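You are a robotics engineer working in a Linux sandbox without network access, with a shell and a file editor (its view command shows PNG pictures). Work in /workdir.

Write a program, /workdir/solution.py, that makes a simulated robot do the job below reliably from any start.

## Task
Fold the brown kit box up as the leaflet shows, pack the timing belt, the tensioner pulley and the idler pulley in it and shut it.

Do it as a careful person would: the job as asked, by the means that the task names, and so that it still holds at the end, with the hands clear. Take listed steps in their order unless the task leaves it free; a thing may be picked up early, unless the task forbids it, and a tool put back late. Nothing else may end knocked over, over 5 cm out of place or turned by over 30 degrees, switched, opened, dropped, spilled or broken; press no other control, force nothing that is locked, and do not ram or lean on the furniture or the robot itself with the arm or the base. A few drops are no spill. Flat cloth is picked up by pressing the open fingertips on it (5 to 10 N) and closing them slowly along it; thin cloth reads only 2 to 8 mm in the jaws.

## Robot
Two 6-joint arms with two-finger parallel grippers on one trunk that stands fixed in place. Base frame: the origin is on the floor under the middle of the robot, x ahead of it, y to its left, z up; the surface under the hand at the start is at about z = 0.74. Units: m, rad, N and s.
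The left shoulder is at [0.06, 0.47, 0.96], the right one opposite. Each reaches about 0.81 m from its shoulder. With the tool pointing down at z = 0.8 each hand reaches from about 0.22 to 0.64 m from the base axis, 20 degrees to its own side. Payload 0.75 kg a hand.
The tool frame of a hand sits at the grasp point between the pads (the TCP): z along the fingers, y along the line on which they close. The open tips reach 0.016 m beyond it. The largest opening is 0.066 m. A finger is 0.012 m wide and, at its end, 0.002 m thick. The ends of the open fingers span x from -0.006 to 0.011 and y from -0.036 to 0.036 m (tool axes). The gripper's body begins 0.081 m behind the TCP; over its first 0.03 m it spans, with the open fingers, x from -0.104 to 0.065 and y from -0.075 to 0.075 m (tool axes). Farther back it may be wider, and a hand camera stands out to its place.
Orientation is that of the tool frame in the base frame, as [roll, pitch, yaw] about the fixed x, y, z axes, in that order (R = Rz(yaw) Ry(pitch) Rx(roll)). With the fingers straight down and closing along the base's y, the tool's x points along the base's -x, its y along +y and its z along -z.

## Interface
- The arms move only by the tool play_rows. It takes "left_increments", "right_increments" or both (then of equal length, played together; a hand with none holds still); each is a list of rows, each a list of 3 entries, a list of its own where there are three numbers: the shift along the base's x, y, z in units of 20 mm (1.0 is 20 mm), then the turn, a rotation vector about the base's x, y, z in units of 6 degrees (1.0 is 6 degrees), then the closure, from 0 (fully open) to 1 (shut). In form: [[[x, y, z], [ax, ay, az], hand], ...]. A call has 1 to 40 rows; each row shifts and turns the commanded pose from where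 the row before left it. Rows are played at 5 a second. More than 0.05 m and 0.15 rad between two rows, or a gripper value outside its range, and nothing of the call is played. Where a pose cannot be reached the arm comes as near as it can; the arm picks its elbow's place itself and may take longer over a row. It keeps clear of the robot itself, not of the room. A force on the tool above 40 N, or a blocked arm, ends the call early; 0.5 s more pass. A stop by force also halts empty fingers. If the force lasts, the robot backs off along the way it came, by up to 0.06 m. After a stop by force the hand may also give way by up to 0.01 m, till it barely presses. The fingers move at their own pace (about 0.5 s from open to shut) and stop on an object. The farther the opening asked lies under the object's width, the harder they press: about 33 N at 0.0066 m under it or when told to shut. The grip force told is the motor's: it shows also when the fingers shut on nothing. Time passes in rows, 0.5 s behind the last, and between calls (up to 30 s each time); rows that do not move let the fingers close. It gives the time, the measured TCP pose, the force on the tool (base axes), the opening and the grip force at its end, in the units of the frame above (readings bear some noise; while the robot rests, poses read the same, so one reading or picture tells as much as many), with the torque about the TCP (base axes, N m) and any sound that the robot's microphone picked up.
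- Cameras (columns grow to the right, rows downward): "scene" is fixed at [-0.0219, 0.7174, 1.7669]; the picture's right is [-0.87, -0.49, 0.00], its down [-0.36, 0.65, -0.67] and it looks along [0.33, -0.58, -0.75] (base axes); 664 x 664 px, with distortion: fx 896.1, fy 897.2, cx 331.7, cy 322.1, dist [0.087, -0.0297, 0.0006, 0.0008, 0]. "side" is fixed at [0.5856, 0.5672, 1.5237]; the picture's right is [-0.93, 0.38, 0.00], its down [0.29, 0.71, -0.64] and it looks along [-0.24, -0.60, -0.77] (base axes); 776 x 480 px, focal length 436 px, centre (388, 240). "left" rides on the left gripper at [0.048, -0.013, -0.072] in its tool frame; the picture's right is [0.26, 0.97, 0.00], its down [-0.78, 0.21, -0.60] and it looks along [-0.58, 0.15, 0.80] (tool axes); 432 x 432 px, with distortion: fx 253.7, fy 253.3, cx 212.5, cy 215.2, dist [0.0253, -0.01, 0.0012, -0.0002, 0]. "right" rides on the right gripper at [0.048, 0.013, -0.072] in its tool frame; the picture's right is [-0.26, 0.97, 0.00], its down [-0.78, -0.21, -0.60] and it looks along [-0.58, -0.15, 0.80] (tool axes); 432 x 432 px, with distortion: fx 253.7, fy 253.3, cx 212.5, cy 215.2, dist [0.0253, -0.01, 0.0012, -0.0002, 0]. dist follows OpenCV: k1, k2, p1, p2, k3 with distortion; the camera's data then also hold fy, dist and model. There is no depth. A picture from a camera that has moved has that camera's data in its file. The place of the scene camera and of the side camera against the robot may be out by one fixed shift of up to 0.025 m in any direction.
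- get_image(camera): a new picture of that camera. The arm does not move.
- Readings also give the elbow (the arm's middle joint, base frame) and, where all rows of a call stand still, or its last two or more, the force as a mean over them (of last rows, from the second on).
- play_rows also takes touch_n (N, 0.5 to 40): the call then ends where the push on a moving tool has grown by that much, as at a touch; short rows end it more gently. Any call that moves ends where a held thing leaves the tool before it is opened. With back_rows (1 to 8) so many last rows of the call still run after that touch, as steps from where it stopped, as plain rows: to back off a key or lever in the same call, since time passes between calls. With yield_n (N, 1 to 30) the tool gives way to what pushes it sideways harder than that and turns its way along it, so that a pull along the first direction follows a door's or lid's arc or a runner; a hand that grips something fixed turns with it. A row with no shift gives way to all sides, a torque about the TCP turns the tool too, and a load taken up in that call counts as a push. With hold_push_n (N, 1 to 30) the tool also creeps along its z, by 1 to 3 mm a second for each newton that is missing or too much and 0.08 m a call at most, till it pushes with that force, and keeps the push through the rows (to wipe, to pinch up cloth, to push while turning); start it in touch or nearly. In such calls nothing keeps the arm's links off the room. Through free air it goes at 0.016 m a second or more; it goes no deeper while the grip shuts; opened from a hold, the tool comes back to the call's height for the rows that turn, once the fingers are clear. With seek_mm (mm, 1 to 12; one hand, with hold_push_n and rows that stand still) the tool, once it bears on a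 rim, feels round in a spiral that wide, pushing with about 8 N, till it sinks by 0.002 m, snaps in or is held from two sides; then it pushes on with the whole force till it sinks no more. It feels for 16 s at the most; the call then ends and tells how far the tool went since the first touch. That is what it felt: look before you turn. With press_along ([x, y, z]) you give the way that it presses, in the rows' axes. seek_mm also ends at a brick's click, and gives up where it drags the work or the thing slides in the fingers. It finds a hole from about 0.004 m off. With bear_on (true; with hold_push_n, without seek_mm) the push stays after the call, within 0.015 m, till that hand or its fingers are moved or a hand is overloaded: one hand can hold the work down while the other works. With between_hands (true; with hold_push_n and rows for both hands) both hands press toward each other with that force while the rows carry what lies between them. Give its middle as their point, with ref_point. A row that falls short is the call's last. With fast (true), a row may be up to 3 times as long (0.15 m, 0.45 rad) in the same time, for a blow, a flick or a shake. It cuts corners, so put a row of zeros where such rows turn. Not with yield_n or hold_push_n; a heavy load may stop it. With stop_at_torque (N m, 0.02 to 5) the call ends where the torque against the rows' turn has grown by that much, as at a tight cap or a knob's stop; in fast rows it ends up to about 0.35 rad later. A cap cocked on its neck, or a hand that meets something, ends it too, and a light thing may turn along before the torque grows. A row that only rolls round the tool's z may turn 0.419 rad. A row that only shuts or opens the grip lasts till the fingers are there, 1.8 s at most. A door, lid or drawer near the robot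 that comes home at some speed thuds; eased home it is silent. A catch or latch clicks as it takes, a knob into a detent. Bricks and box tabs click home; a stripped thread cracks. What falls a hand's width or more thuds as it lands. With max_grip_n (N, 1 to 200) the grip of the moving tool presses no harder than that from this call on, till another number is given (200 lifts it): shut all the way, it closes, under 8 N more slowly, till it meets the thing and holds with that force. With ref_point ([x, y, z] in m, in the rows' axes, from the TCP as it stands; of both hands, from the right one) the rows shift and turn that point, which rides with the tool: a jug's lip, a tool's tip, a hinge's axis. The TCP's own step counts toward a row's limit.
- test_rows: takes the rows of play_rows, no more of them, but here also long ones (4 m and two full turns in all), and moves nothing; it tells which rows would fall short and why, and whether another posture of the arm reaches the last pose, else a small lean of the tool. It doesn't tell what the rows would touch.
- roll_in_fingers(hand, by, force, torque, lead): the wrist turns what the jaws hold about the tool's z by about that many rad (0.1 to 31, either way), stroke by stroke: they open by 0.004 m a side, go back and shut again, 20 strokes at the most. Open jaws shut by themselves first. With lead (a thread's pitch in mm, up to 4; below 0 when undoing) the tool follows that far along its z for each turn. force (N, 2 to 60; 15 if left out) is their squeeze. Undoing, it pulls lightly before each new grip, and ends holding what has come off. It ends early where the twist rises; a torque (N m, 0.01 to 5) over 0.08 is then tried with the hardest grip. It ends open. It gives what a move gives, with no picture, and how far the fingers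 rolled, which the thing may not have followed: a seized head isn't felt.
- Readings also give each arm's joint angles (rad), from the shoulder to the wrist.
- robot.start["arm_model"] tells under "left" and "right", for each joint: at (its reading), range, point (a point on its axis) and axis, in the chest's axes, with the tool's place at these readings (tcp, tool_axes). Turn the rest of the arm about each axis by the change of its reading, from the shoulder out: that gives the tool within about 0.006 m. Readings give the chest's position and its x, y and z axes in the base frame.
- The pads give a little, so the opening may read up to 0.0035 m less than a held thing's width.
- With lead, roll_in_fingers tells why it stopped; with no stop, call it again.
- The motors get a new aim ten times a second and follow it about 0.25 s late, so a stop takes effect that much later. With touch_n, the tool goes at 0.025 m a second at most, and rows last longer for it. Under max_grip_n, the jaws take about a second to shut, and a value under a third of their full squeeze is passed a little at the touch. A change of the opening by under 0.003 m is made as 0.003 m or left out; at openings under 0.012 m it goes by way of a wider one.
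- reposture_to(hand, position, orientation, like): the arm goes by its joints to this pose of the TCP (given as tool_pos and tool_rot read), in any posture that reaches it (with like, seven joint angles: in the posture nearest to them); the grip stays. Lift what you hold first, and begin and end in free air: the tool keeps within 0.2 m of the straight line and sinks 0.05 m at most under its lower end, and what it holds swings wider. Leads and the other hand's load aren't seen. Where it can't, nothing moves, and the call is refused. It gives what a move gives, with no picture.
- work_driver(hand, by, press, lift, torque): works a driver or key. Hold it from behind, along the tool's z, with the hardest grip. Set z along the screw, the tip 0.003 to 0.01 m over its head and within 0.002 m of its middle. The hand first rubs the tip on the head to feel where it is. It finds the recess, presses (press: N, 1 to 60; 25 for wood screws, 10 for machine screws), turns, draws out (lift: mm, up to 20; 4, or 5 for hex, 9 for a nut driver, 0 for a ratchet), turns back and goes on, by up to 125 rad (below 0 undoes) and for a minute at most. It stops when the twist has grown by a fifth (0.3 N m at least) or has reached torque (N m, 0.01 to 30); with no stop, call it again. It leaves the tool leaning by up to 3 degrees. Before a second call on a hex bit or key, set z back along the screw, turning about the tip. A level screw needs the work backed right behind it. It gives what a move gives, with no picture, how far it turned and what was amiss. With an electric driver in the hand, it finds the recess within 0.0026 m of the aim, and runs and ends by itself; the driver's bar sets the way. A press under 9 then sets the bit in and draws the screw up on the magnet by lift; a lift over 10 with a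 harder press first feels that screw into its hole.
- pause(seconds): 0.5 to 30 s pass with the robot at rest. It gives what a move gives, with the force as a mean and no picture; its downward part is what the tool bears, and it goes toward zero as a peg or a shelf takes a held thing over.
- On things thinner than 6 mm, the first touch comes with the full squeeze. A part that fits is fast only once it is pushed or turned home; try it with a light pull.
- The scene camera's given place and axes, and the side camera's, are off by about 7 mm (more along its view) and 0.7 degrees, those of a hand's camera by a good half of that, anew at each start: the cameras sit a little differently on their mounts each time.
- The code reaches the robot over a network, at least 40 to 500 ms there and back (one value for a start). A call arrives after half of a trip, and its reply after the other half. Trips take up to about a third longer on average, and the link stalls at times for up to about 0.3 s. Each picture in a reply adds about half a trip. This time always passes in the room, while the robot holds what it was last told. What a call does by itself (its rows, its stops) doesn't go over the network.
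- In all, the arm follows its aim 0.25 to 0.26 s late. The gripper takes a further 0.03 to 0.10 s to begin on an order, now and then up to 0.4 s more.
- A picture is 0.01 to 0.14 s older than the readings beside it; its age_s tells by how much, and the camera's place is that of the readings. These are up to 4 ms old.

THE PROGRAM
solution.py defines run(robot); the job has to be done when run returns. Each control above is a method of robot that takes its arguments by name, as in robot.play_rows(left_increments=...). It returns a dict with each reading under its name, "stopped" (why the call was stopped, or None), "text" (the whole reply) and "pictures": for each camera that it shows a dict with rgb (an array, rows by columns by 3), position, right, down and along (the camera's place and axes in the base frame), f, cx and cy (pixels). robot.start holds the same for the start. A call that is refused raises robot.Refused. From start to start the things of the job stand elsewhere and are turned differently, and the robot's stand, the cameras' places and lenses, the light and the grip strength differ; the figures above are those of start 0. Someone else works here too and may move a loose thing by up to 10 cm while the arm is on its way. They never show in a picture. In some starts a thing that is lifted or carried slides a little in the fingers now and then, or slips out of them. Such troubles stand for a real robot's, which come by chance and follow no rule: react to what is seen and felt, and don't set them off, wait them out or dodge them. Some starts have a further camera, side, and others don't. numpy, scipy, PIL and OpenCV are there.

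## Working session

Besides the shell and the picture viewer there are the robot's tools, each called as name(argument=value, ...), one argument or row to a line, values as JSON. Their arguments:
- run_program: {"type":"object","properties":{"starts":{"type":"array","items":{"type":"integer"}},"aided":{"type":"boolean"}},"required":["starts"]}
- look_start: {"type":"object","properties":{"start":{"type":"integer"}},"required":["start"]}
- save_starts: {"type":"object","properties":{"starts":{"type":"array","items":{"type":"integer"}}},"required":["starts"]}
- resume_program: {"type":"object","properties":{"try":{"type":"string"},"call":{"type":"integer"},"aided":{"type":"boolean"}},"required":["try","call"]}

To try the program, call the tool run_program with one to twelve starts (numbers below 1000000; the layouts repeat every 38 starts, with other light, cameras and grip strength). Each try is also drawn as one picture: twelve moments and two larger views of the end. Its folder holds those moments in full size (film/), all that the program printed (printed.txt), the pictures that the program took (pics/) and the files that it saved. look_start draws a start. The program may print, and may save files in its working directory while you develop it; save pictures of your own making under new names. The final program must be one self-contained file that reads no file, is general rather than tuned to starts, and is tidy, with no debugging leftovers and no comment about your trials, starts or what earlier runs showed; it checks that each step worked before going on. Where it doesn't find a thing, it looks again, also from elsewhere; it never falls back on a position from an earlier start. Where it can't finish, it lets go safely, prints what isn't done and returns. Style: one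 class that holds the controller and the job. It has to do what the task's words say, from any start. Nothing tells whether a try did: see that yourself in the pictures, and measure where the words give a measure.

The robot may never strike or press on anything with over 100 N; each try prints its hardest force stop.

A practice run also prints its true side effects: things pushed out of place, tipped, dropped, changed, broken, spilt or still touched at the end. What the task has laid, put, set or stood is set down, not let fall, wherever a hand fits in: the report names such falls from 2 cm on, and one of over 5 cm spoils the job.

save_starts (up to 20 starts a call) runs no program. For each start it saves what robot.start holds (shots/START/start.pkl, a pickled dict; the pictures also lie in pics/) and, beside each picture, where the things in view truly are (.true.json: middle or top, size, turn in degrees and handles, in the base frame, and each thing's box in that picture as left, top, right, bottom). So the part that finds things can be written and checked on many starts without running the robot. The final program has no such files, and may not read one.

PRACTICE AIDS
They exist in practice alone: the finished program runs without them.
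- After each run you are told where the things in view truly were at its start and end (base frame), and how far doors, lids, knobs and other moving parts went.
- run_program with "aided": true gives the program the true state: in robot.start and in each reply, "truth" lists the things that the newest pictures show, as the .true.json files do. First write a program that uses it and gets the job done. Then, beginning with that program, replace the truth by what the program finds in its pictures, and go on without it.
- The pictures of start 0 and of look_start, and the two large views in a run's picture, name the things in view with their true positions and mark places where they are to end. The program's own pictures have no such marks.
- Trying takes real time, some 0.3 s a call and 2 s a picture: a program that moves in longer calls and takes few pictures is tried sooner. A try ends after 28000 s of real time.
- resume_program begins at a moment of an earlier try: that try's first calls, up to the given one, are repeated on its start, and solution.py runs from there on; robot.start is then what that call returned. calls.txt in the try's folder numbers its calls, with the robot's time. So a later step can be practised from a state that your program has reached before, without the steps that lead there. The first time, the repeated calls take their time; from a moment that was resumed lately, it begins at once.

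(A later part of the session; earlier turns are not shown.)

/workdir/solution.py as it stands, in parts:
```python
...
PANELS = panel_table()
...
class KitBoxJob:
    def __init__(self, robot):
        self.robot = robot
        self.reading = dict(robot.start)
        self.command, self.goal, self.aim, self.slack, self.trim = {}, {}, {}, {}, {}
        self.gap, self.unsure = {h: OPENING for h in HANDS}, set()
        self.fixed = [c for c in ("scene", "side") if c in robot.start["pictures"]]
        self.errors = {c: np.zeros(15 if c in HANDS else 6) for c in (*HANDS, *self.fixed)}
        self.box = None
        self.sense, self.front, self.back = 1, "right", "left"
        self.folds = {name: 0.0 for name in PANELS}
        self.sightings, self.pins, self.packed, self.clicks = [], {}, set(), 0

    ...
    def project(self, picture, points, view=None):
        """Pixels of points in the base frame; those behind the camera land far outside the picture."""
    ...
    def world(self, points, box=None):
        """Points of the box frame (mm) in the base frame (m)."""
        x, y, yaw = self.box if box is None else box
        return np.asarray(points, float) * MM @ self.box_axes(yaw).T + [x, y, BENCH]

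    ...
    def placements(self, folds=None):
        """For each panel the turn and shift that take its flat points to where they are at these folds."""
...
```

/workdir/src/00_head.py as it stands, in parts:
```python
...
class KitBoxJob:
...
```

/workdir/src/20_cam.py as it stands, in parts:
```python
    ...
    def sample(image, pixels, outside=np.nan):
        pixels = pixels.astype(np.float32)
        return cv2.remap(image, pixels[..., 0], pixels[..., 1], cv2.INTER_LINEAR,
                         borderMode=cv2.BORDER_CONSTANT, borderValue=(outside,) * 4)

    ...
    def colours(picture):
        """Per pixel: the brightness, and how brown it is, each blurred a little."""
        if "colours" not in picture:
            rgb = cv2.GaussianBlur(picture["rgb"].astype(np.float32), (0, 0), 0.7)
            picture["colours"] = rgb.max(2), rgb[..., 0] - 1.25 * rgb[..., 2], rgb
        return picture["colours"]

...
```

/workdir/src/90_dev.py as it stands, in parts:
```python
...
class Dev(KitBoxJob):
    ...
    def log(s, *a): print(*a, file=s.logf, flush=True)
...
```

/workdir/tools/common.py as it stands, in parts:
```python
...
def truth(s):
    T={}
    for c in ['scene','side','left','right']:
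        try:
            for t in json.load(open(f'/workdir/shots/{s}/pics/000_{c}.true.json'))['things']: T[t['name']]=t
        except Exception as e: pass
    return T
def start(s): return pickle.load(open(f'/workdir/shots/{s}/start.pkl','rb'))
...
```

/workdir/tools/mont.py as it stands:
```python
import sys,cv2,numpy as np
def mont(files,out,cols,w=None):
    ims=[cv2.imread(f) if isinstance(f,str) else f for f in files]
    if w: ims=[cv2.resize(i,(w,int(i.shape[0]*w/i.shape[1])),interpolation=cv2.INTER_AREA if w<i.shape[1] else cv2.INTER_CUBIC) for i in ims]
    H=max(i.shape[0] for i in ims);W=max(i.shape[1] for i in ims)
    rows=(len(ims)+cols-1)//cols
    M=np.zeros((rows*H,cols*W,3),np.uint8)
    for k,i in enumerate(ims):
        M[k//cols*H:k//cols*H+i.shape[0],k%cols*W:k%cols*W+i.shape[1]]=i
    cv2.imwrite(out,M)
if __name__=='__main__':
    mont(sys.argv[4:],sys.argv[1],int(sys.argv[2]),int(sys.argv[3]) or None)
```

```bash
cd /workdir && ls runs/058_start5/film runs/058_start16/film | tr '\n' ' '; for r in 057_start1 058_start0 058_start9; do grep -m6 -A0 'pick_up_ear:' runs/$r/log.txt | cut -c1-120; echo; done; python3 tools/mont.py v/a.png 3 600 $(ls runs/058_start5/film/*.png | sed -n '7p;8p;10p') $(ls runs/058_start16/film/*.png | sed -n '7p;8p;9p')
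```

```text
runs/058_start16/film: 00_0s.png 01_17s.png 02_45s.png 03_71s.png 04_97s.png 05_115s.png 06_143s.png 07_169s.png 08_199s.png 09_240s.png 10_276s.png 11_296s.png  runs/058_start5/film: 00_0s.png 01_11s.png 02_30s.png 03_56s.png 04_84s.png 05_97s.png 06_122s.png 07_141s.png 08_165s.png 09_195s.png 10_219s.png 11_223s.png       .pick_up_ear:760 F[-119.2 -123.8   13.1] e[-1.3  0.3  0.3] F[1 1 1] g65.8 | box [ 1 -2] 0 
      .pick_up_ear:761 F[-121.2 -122.7    2.2] e[-3.1 -1.6 -0.7] F[-3 -4  7] g65.8 | box [ 1 -2] 0 
      .pick_up_ear:763 F[-118.  -118.     2.4] e[-0.  -1.9  0. ] F[ -8 -13   9] g66.1 | box [ 1 -2] 0 
      .pick_up_ear:766 F[-117.5  -92.7   61.1] e[ 0.9 -1.1 -0.9] F[ 2  3 -2] g65.8 | box [ 1 -2] 0 feN21
--
      .pick_up_ear:760 F[ 118.2 -126.7   14.6] e[ 0.4 -2.8  1.7] F[0 1 2] g66.1 | box [0 0] 0 sN92 beN-28
      .pick_up_ear:761 F[ 117.5 -123.5    3.9] e[-0.2 -2.4  1.1] F[-6 -5 10] g66.1 | box [0 0] 0 sN92 beN-28

      .pick_up_ear:762 F[-119.6 -122.7   14. ] e[-1.6  1.4  1.1] F[0 1 1] g65.8 | box [ 1 -2] -0 
      .pick_up_ear:763 F[-120.2 -122.5    3.2] e[-2.2 -1.4  0.3] F[-3 -3 10] g66.0 | box [ 1 -2] -0 
      .pick_up_ear:765 F[-117.1 -116.1    3.2] e[ 0.9 -0.1 -0.1] F[ -5 -10   7] g66.0 | box [ 1 -2] -0 
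      .pick_up_ear:768 F[-116.1  -91.8   61.9] e[ 1.1 -2.  -0.8] F[ 4  4 -3] g65.8 | box [ 2 -2] -0 feN21
--
      .pick_up_ear:762 F[ 119.  -123.8   15.1] e[1.2 0.2 2.3] F[2 0 1] g65.8 | box [0 0] -0 sN95 beN-43
      .pick_up_ear:763 F[ 116.8 -122.4    4.1] e[-0.9 -1.3  1.3] F[-3 -2 11] g66.0 | box [0 0] -0 sN95 beN-43

      .pick_up_ear:762 F[-119.5 -122.5   14.3] e[-1.5  1.6  1.4] F[1 0 1] g66.0 | box [ 2 -3] 0 
      .pick_up_ear:763 F[-119.6 -123.     4.1] e[-1.6 -1.9  1.2] F[-5 -7 16] g66.0 | box [ 2 -3] 0 
      .pick_up_ear:765 F[-118.7 -122.4    3.8] e[-0.5 -6.2 -0.4] F[ -7 -16  18] g66.0 | box [ 2 -3] 0 
      .pick_up_ear:768 F[-117.6  -96.4   62.3] e[ 1.7 -0.3 -1.5] F[ 3  4 -2] g66.0 | box [ 3 -4] 0 
```

View /workdir/v/a.png

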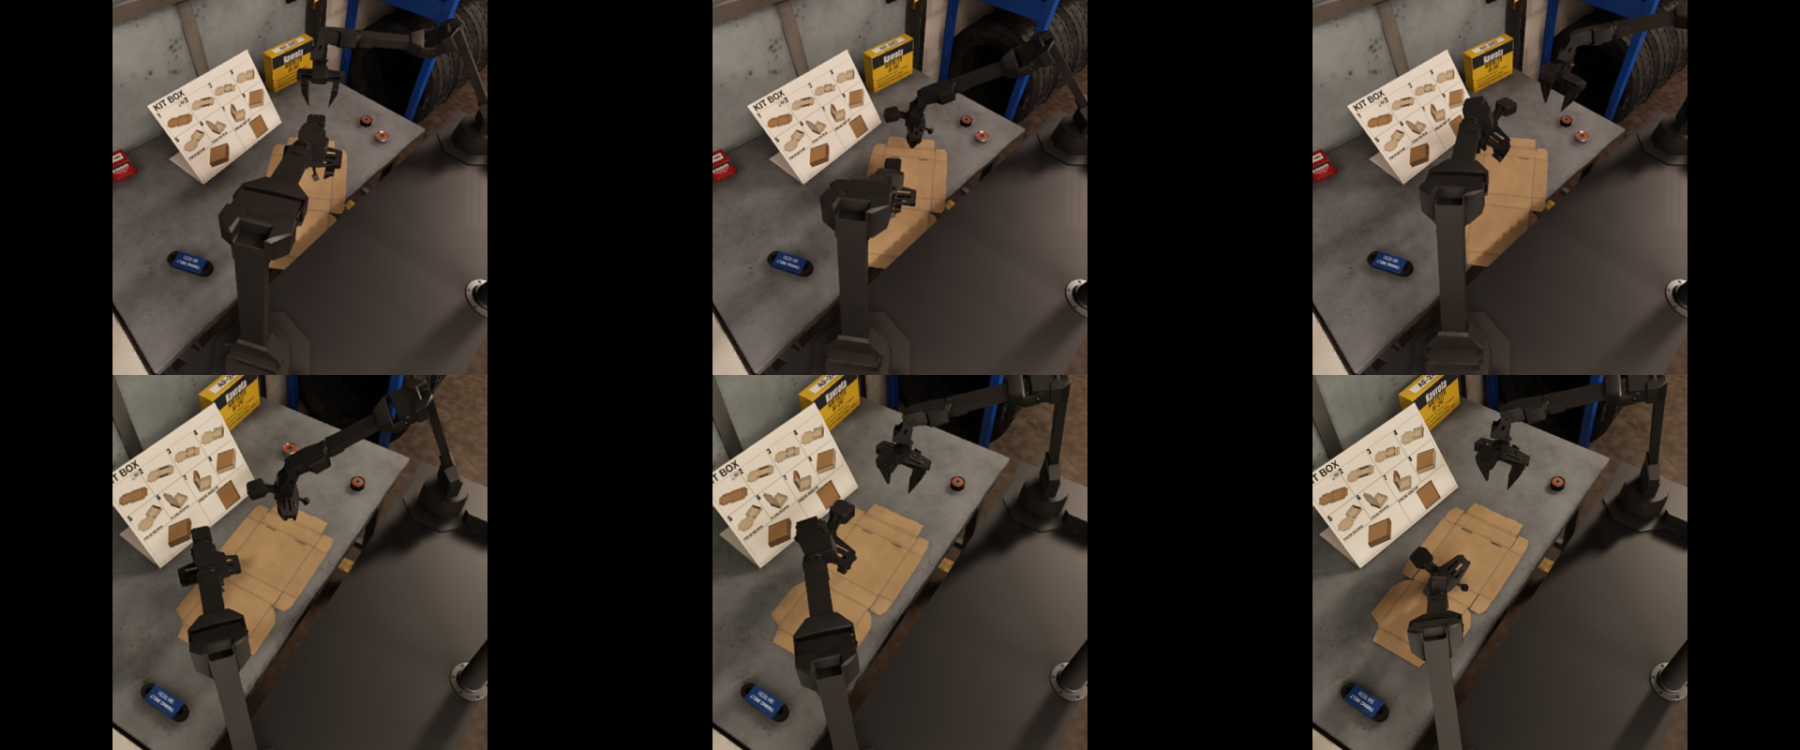

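```bash
cd /workdir && python3 - <<'E'
import pickle,numpy as np
np.set_printoptions(precision=1,suppress=True,linewidth=200)
for r in ('057_start1','058_start0','058_start16','058_start5','058_start9'):
    t,s=pickle.load(open(f'runs/{r}/state_1.pkl','rb'))
    print(r)
    for n,e in s['errors'].items(): print('  ',n,e*1e3)
E
cd runs/058_start5/pics; ls *.png | head -20 | tr '\n' ' '; python3 ../../../tools/mont.py ../../../v/a.png 6 300 $(ls *_right.png | sed -n 2,7p) $(ls *_left.png | sed -n 2,7p) $(ls ../../058_start16/pics/*_right.png | sed -n 2,7p) $(ls ../../058_start16/pics/*_left.png | sed -n 2,7p)
```

```text
057_start1
   left [ -1.9   1.3  -1.3  -3.6  -0.8  -4.3  -8.2  -2.9  -1.1  -2.1   3.6 -51.7  -0.6   4.   -1.5]
   right [ -1.4   0.3   8.9  -0.3  -2.6  -0.2  -3.6   4.7 -10.8  21.9  37.    2.4   0.8  -3.3  -0.1]
   scene [-12.4 -19.2 -10.4   4.9 -12.1  -5.6]
   side [-14.7 -12.7 -10.7  -8.7   0.1  -7.2]
058_start0
   left [ -1.5  -0.    1.7  -6.7   4.9  -2.   14.9   0.    0.6 -52.4  22.  -22.7   1.    1.3   1.2]
   right [ -5.6  -2.8   2.3  -4.7  -2.1  -3.2  11.5  -9.6   8.5 -35.5  11.9 -27.9  -0.9  -1.6  -3.4]
   scene [-6.7 16.5 -4.4  6.9 -3.1  6.3]
   side [ -0.8   6.1 -10.7   2.1   2.3   3.4]
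058_start16
   left [ -5.4   1.1  -0.1   5.5 -10.4  -0.2 -13.    2.9   3.5  30.2  -6.8   3.9  -0.2  -2.1   0.6]
   right [  0.3   5.4   1.    4.7  -1.4   3.9  11.5   7.5   4.6 -69.   20.9  51.7   0.3   2.3   4.5]
   scene [ 3.3 -6.4 -5.6 -6.3 -2.7 -1. ]
   side [ -9.2 -10.   -9.   -6.3  -4.4  -0.6]
058_start5
   left [ -7.1  -9.8  18.7  -5.7  27.9   0.9 -21.2 -22.4   7.2 121.3   0.1  -6.5  -0.8   1.8  11.1]
   right [ -8.6   2.3   0.4   0.3  -5.9  -5.5 -10.1  -2.   -0.7  22.1 -14.9 -62.4   0.8  -1.9  -0.8]
   scene [-3.   8.3  5.2 -5.9 -3.7  3.6]
   side [ 4.7 -0.7 -3.   5.5 -2.9 -7.6]
058_start9
   left [ -1.7   1.4  -4.5  -0.5  -1.3  -3.8  -3.9  -2.   -0.   -2.9   0.5 -39.3  -0.6   1.8  -1.5]
   right [ -1.7   3.4   1.1   2.8  -4.2   1.5 -21.6   2.2   4.2  48.6  22.1  16.4   0.7  -2.    2.5]
   scene [ -6.8  12.7 -13.5   1.9  -1.1  -7.4]
   side [-1.8  0.2 -0.6  6.8  4.4 -3.3]
000_left.png 000_right.png 000_scene.png 000_side.png 003_scene.png 004_side.png 005_scene.png 006_side.png 009_right.png 012_right.png 014_right.png 017_right.png 020_right.png 022_right.png 028_left.png 031_left.png 033_left.png 036_left.png 039_left.png 041_left.png 
```

View /workdir/v/a.png

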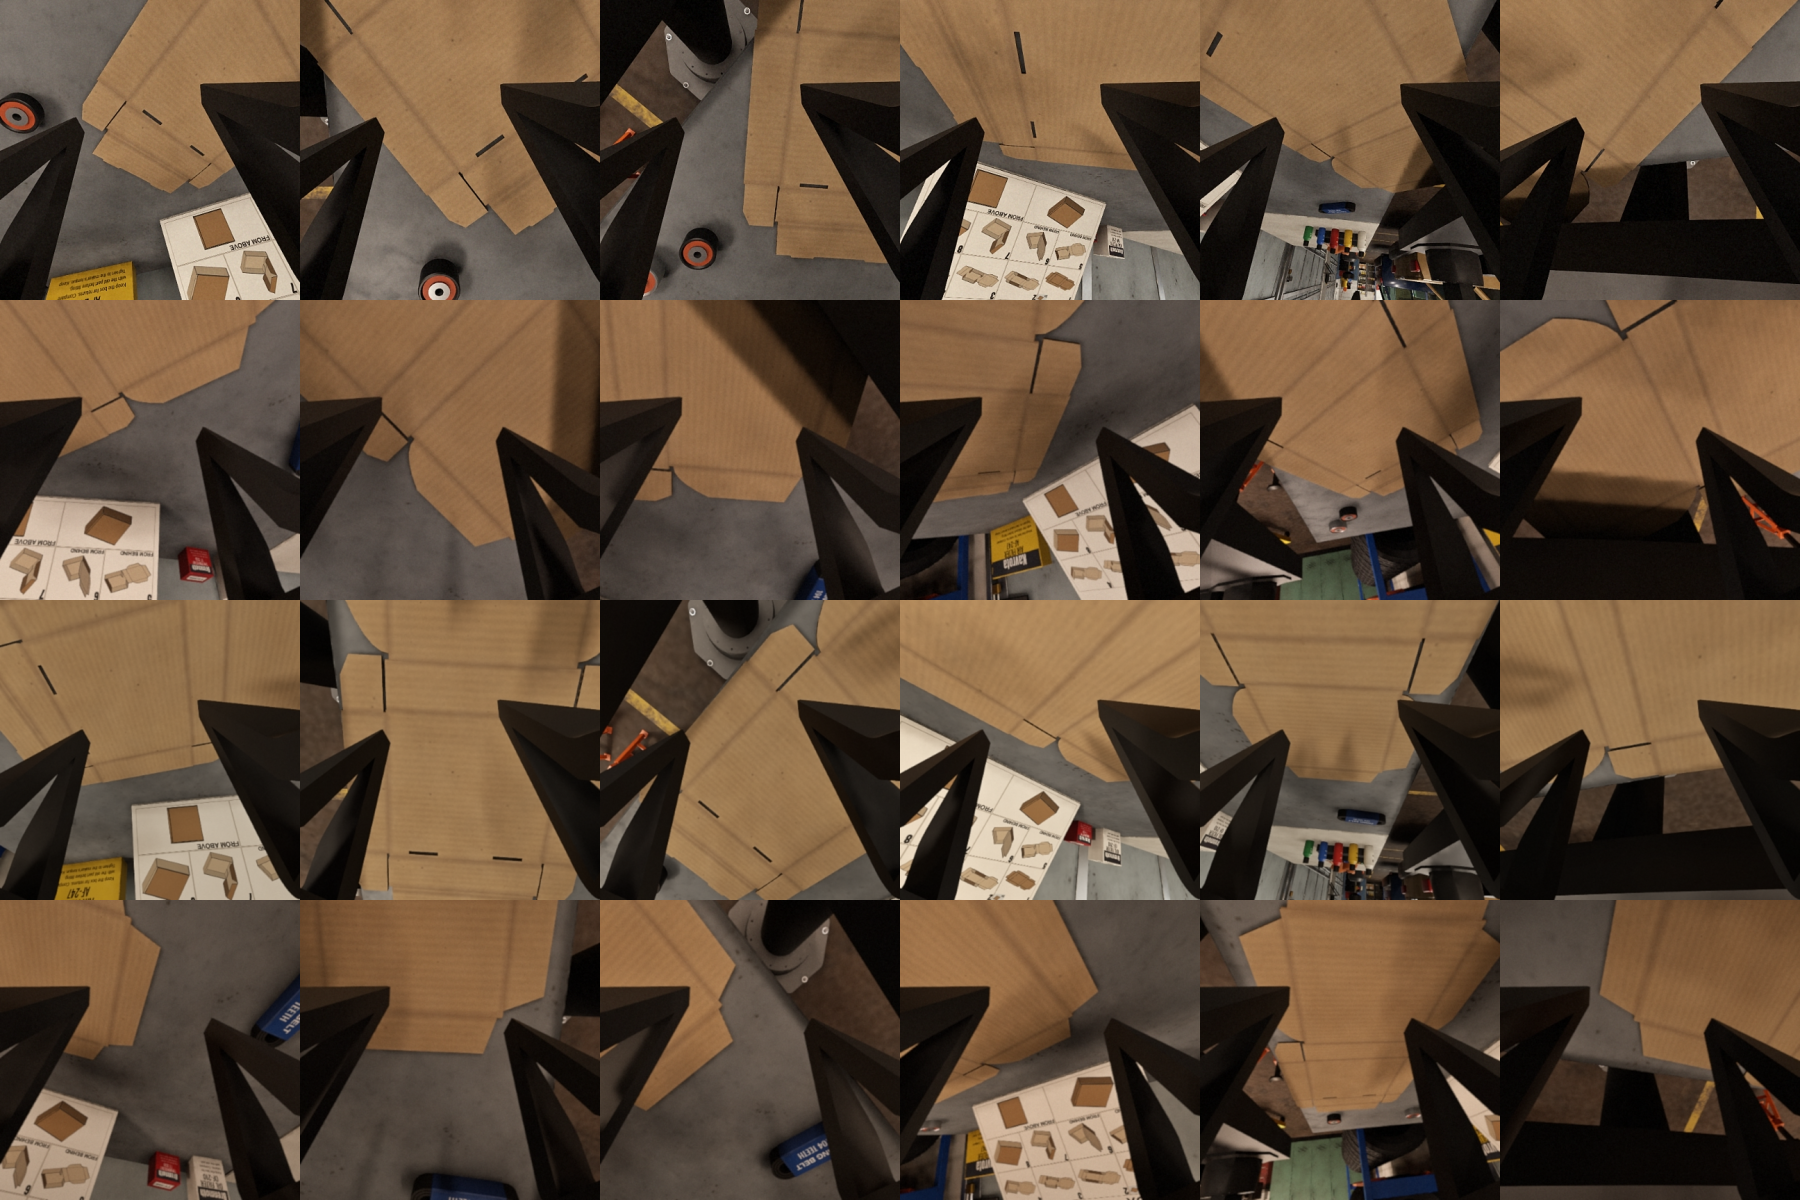

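```bash
cd /workdir && cat > tools/ds.py <<'E'
import sys,pickle,numpy as np,cv2,glob,copy
sys.path.insert(0,'/workdir'); sys.path.insert(0,'/workdir/tools')
import solution as S
from mont import mont
def load(run): return pickle.load(open(glob.glob(f'/workdir/runs/{run}*/pics.pkl')[0],'rb'))
def job(state,cls=None):
    s=(cls or S.KitBoxJob).__new__(cls or S.KitBoxJob); s.__dict__.update(copy.deepcopy(state)); return s
def truth_job(d):
    s=job(d['state']); s.box=d['box']; s.folds.update({n:a for n,a in d['folds'].items() if np.isfinite(a)}); return s
def draw(s,p,scale=1,col=(0,255,0),im=None):
    if im is None: im=cv2.resize(np.ascontiguousarray(p['rgb'][...,::-1]),None,fx=scale,fy=scale,interpolation=cv2.INTER_CUBIC)
    for n,(R,t) in s.placements().items():
        c=S.PANELS[n][3]; P=np.concatenate([np.linspace(a,b,8) for a,b in zip(c,np.roll(c,-1,0))])
        px=(s.project(p,s.world(np.c_[P,np.full(len(P),1.5)]@R.T+t))+0.5)*scale-0.5
        cv2.polylines(im,[np.round(px*8).astype(np.int32)],True,col,1,cv2.LINE_AA,3)
    return im
def crop(s,p,im,scale,size=432):
    if p['name'] in S.HANDS: return im
    c=s.project(p,s.world((0,30,30)))*scale; r=int(p['f']*0.24/np.linalg.norm(s.world((0,0,0))-p['position'])*scale)
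    return cv2.resize(cv2.getRectSubPix(im,(2*r,2*r),tuple(map(float,c))),(size,size),interpolation=cv2.INTER_AREA)
E
python3 - <<'E'
import sys; sys.path.insert(0,'tools')
from ds import *
D=load('057'); print([(i,d['step'],[p['name'] for p in d['pictures']]) for i,d in enumerate(D)])
T=[]
for i in (4,5,9,11,13,14,15,16,20,21,24,26):
    d=D[i]; s=truth_job(d)
    for p in d['pictures']:
        if p['name'] in S.HANDS:
            im=np.ascontiguousarray(p['rgb'][...,::-1]); cv2.putText(im,d['step']+' '+p['name'],(5,425),0,0.5,(0,255,255)); T.append(im)
mont(T,'v/a.png',5,400)
E
```

```text
[(0, '1 clear_bench', ['right', 'left', 'scene', 'side']), (1, '1 clear_bench', ['right', 'left', 'scene', 'side']), (2, '1 clear_bench', ['right', 'left', 'scene', 'side']), (3, '2 slide_blank', ['right', 'left', 'scene', 'side']), (4, '3 pick_up_ear', ['right', 'scene', 'side']), (5, '4 lift_side', ['right', 'scene', 'side']), (6, '5 sweep_side', ['right', 'scene', 'side']), (7, '6 pick_up_ear', ['right', 'scene', 'side']), (8, '7 lift_side', ['right', 'scene', 'side']), (9, '8 sweep_side', ['right', 'scene', 'side']), (10, '9 turn_ear', ['right', 'scene', 'side']), (11, '10 turn_ear', ['right', 'scene', 'side']), (12, '11 sweep_ear', ['left', 'scene', 'side']), (13, '12 sweep_ear', ['left', 'scene', 'side']), (14, '13 lift_front', ['right', 'left', 'scene', 'side']), (15, '14 roll_front', ['right', 'scene', 'side']), (16, '15 raise_back', ['right', 'left', 'scene', 'side']), (17, '16 turn_wing', ['right', 'left', 'scene', 'side']), (18, '17 turn_wing', ['right', 'left', 'scene', 'side']), (19, '18 pinch_wing', ['right', 'left', 'scene', 'side']), (20, '19 pinch_wing', ['right', 'left', 'scene', 'side']), (21, '20 bend_flap', ['right', 'left', 'scene', 'side']), (22, '21 pack', ['right',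 'left', 'scene', 'side']), (23, '22 pack', ['right', 'left', 'scene', 'side']), (24, '22 pack', ['right', 'left', 'scene', 'side']), (25, '23 pack', ['right', 'left', 'scene', 'side']), (26, '24 shut_lid', ['right', 'left', 'scene', 'side'])]
```

View /workdir/v/a.png

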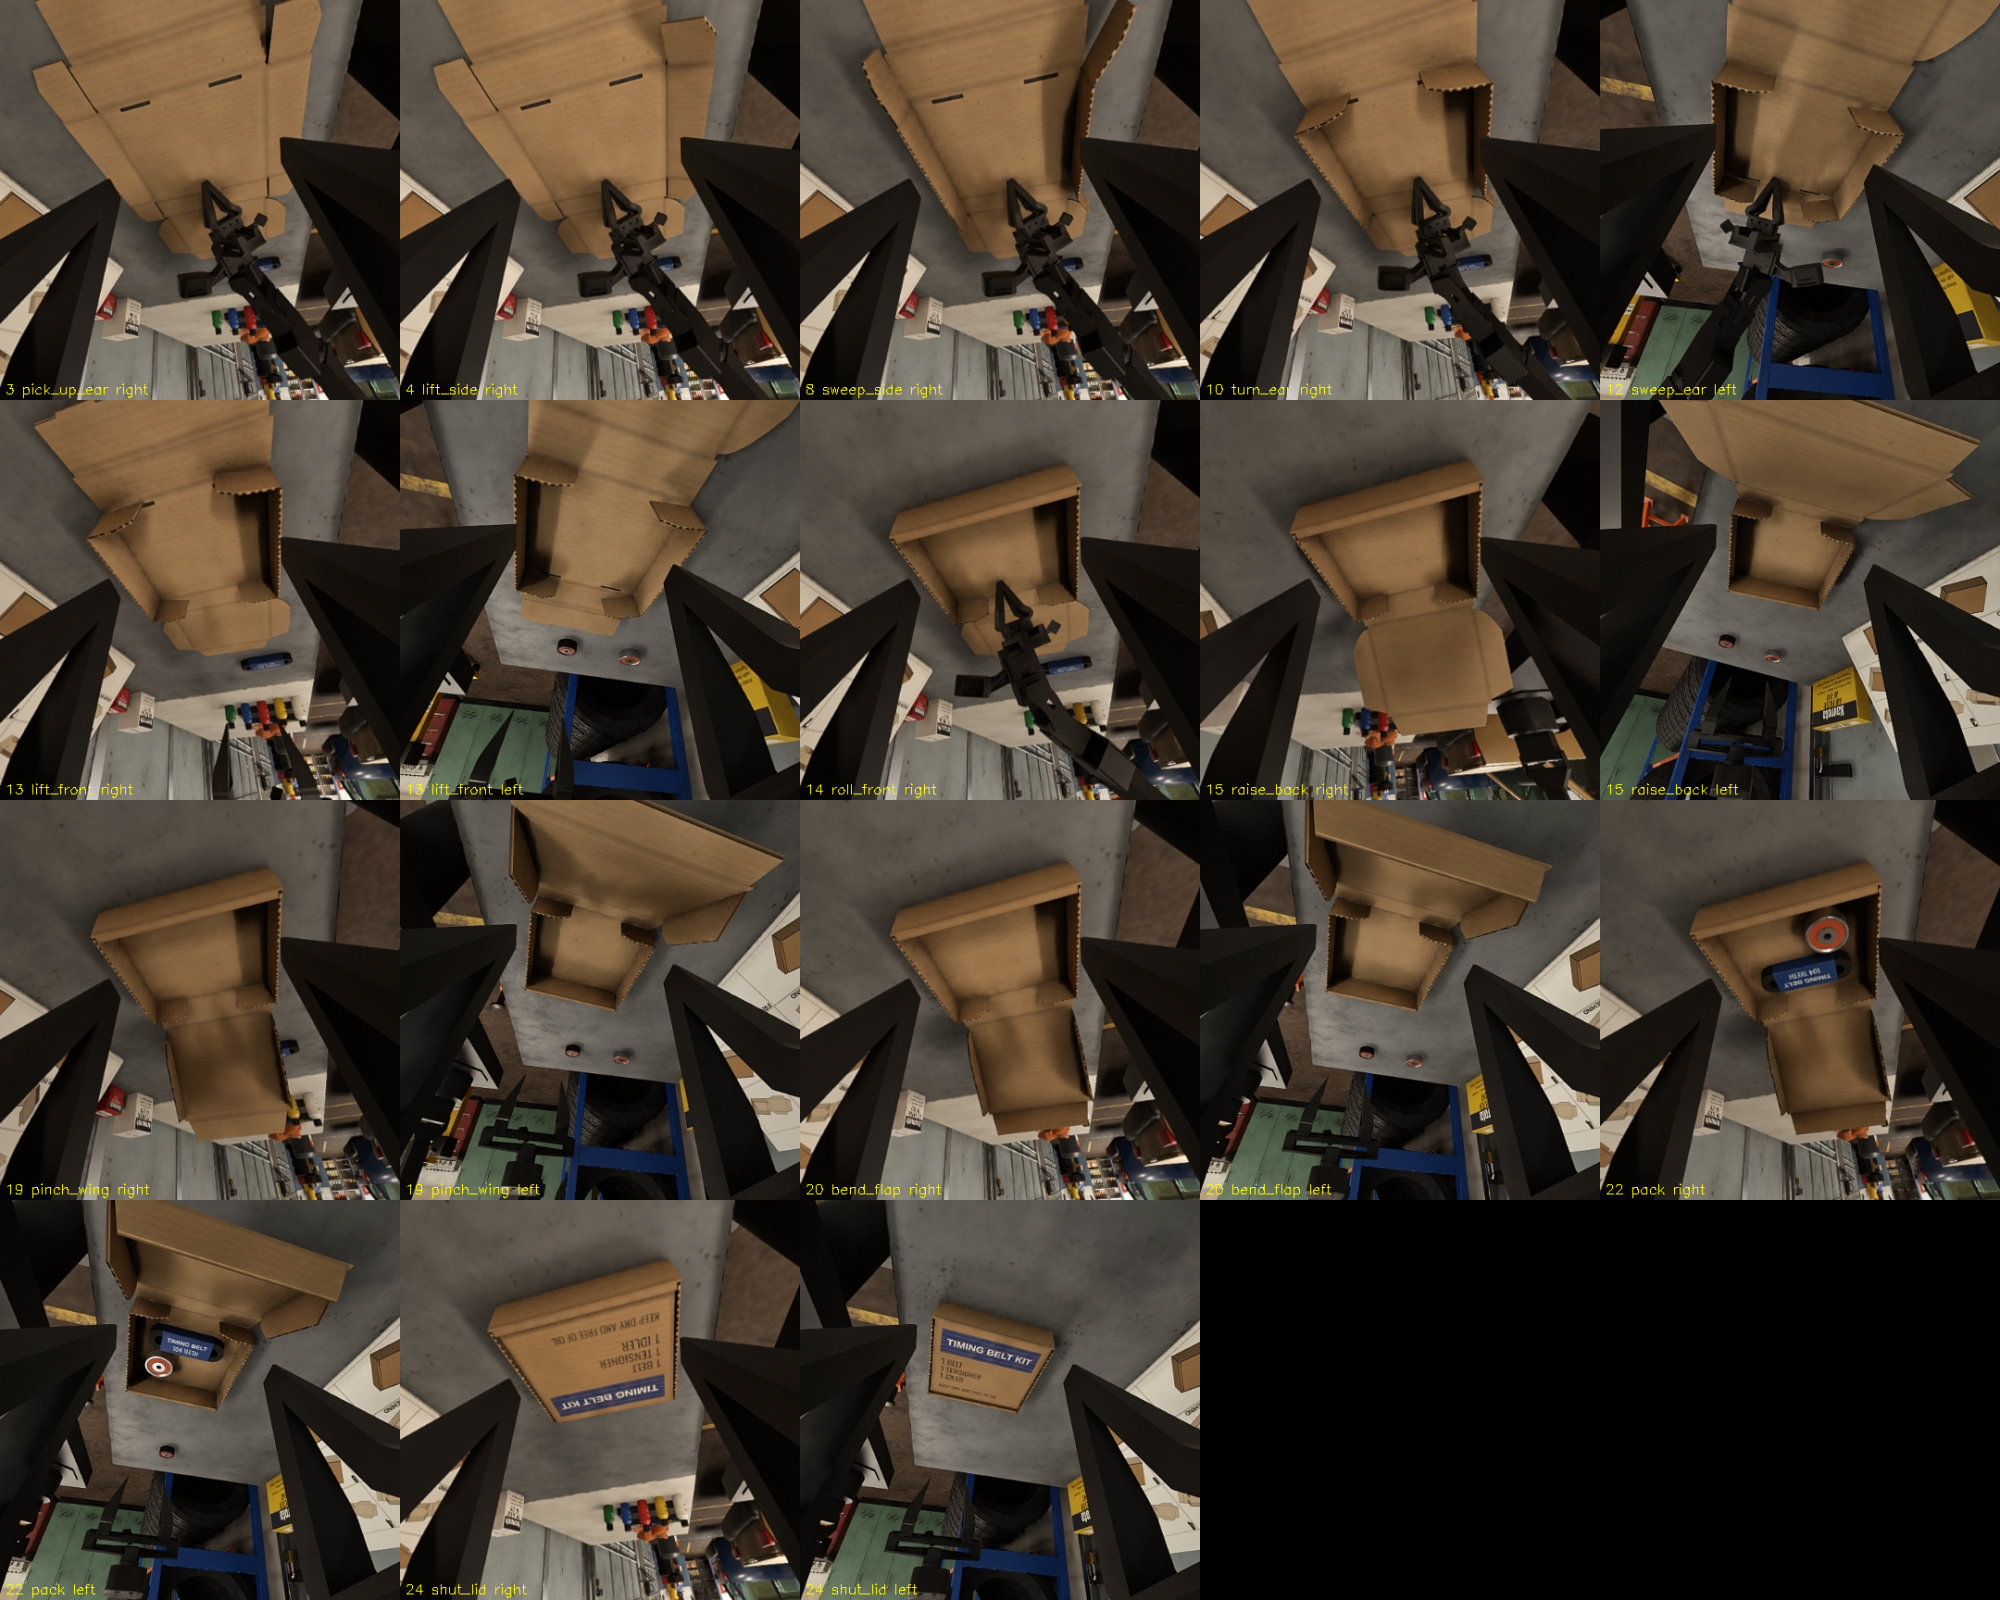

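```bash
cd /workdir && cat > tools/t11.py <<'E'
import sys; sys.path.insert(0,'/workdir/tools')
from ds import *; from common import start,truth
out=[]
for n in range(38):
    st=start(n); s=S.KitBoxJob(type('R',(),{'start':st})); b=truth(n)['brown kit box']; s.box=np.array([*b['centre'][:2],np.radians(b['yaw'])])
    for c in ('scene','side','left','right'):
        p=dict(st['pictures'][c],name='scene'); p['axes']=np.column_stack([p['right'],p['down'],p['along']]); p['position']=np.array(p['position'])
        rgb=s.colours(p)[2]+2
        g=np.stack([*np.meshgrid(np.linspace(-70,70,15),np.linspace(-150,300,30)),np.zeros((30,15))],-1)
        g2=np.stack([*np.meshgrid(np.linspace(-40,120,15),np.r_[np.linspace(-290,-230,15),np.linspace(390,420,15)]),np.zeros((30,15))],-1)
        r=[]
        for G in (g,g2):
            v=s.sample(rgb,s.project(p,s.world(G))).reshape(-1,3); v=v[v.max(1)>60]
            r.append(np.median(np.c_[np.log(v[:,0]/v[:,2]),np.log(v[:,1]/v[:,2]),v.max(1)],0) if len(v)>100 else np.full(3,np.nan))
        out.append(np.r_[r[0],r[1],r[0][:2]-r[1][:2],r[0][1]/r[0][0]])
out=np.array(out); np.set_printoptions(precision=2,suppress=True)
print('card w,g,bright | bench w,g,bright | diff | ratio')
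for q in (0,2,10,50,90,98,100): print(q,np.nanpercentile(out,q,axis=0))
E
python3 tools/t11.py
```

```text
card w,g,bright | bench w,g,bright | diff | ratio
0 [  0.52   0.32 114.1   -0.6   -0.37  75.3    0.4    0.26   0.54]
2 [  0.54   0.34 135.39   0.05   0.02  79.82   0.43   0.28   0.55]
10 [  0.6    0.36 145.16   0.11   0.06  89.13   0.45   0.29   0.56]
50 [  0.67   0.4  164.69   0.18   0.09 105.31   0.49   0.3    0.59]
90 [  0.73   0.42 190.82   0.23   0.12 126.83   0.51   0.31   0.62]
98 [  0.78   0.44 208.46   0.27   0.14 147.92   0.52   0.32   0.64]
100 [  0.81   0.49 215.65   0.3    0.18 152.19   1.27   0.8    0.66]
```

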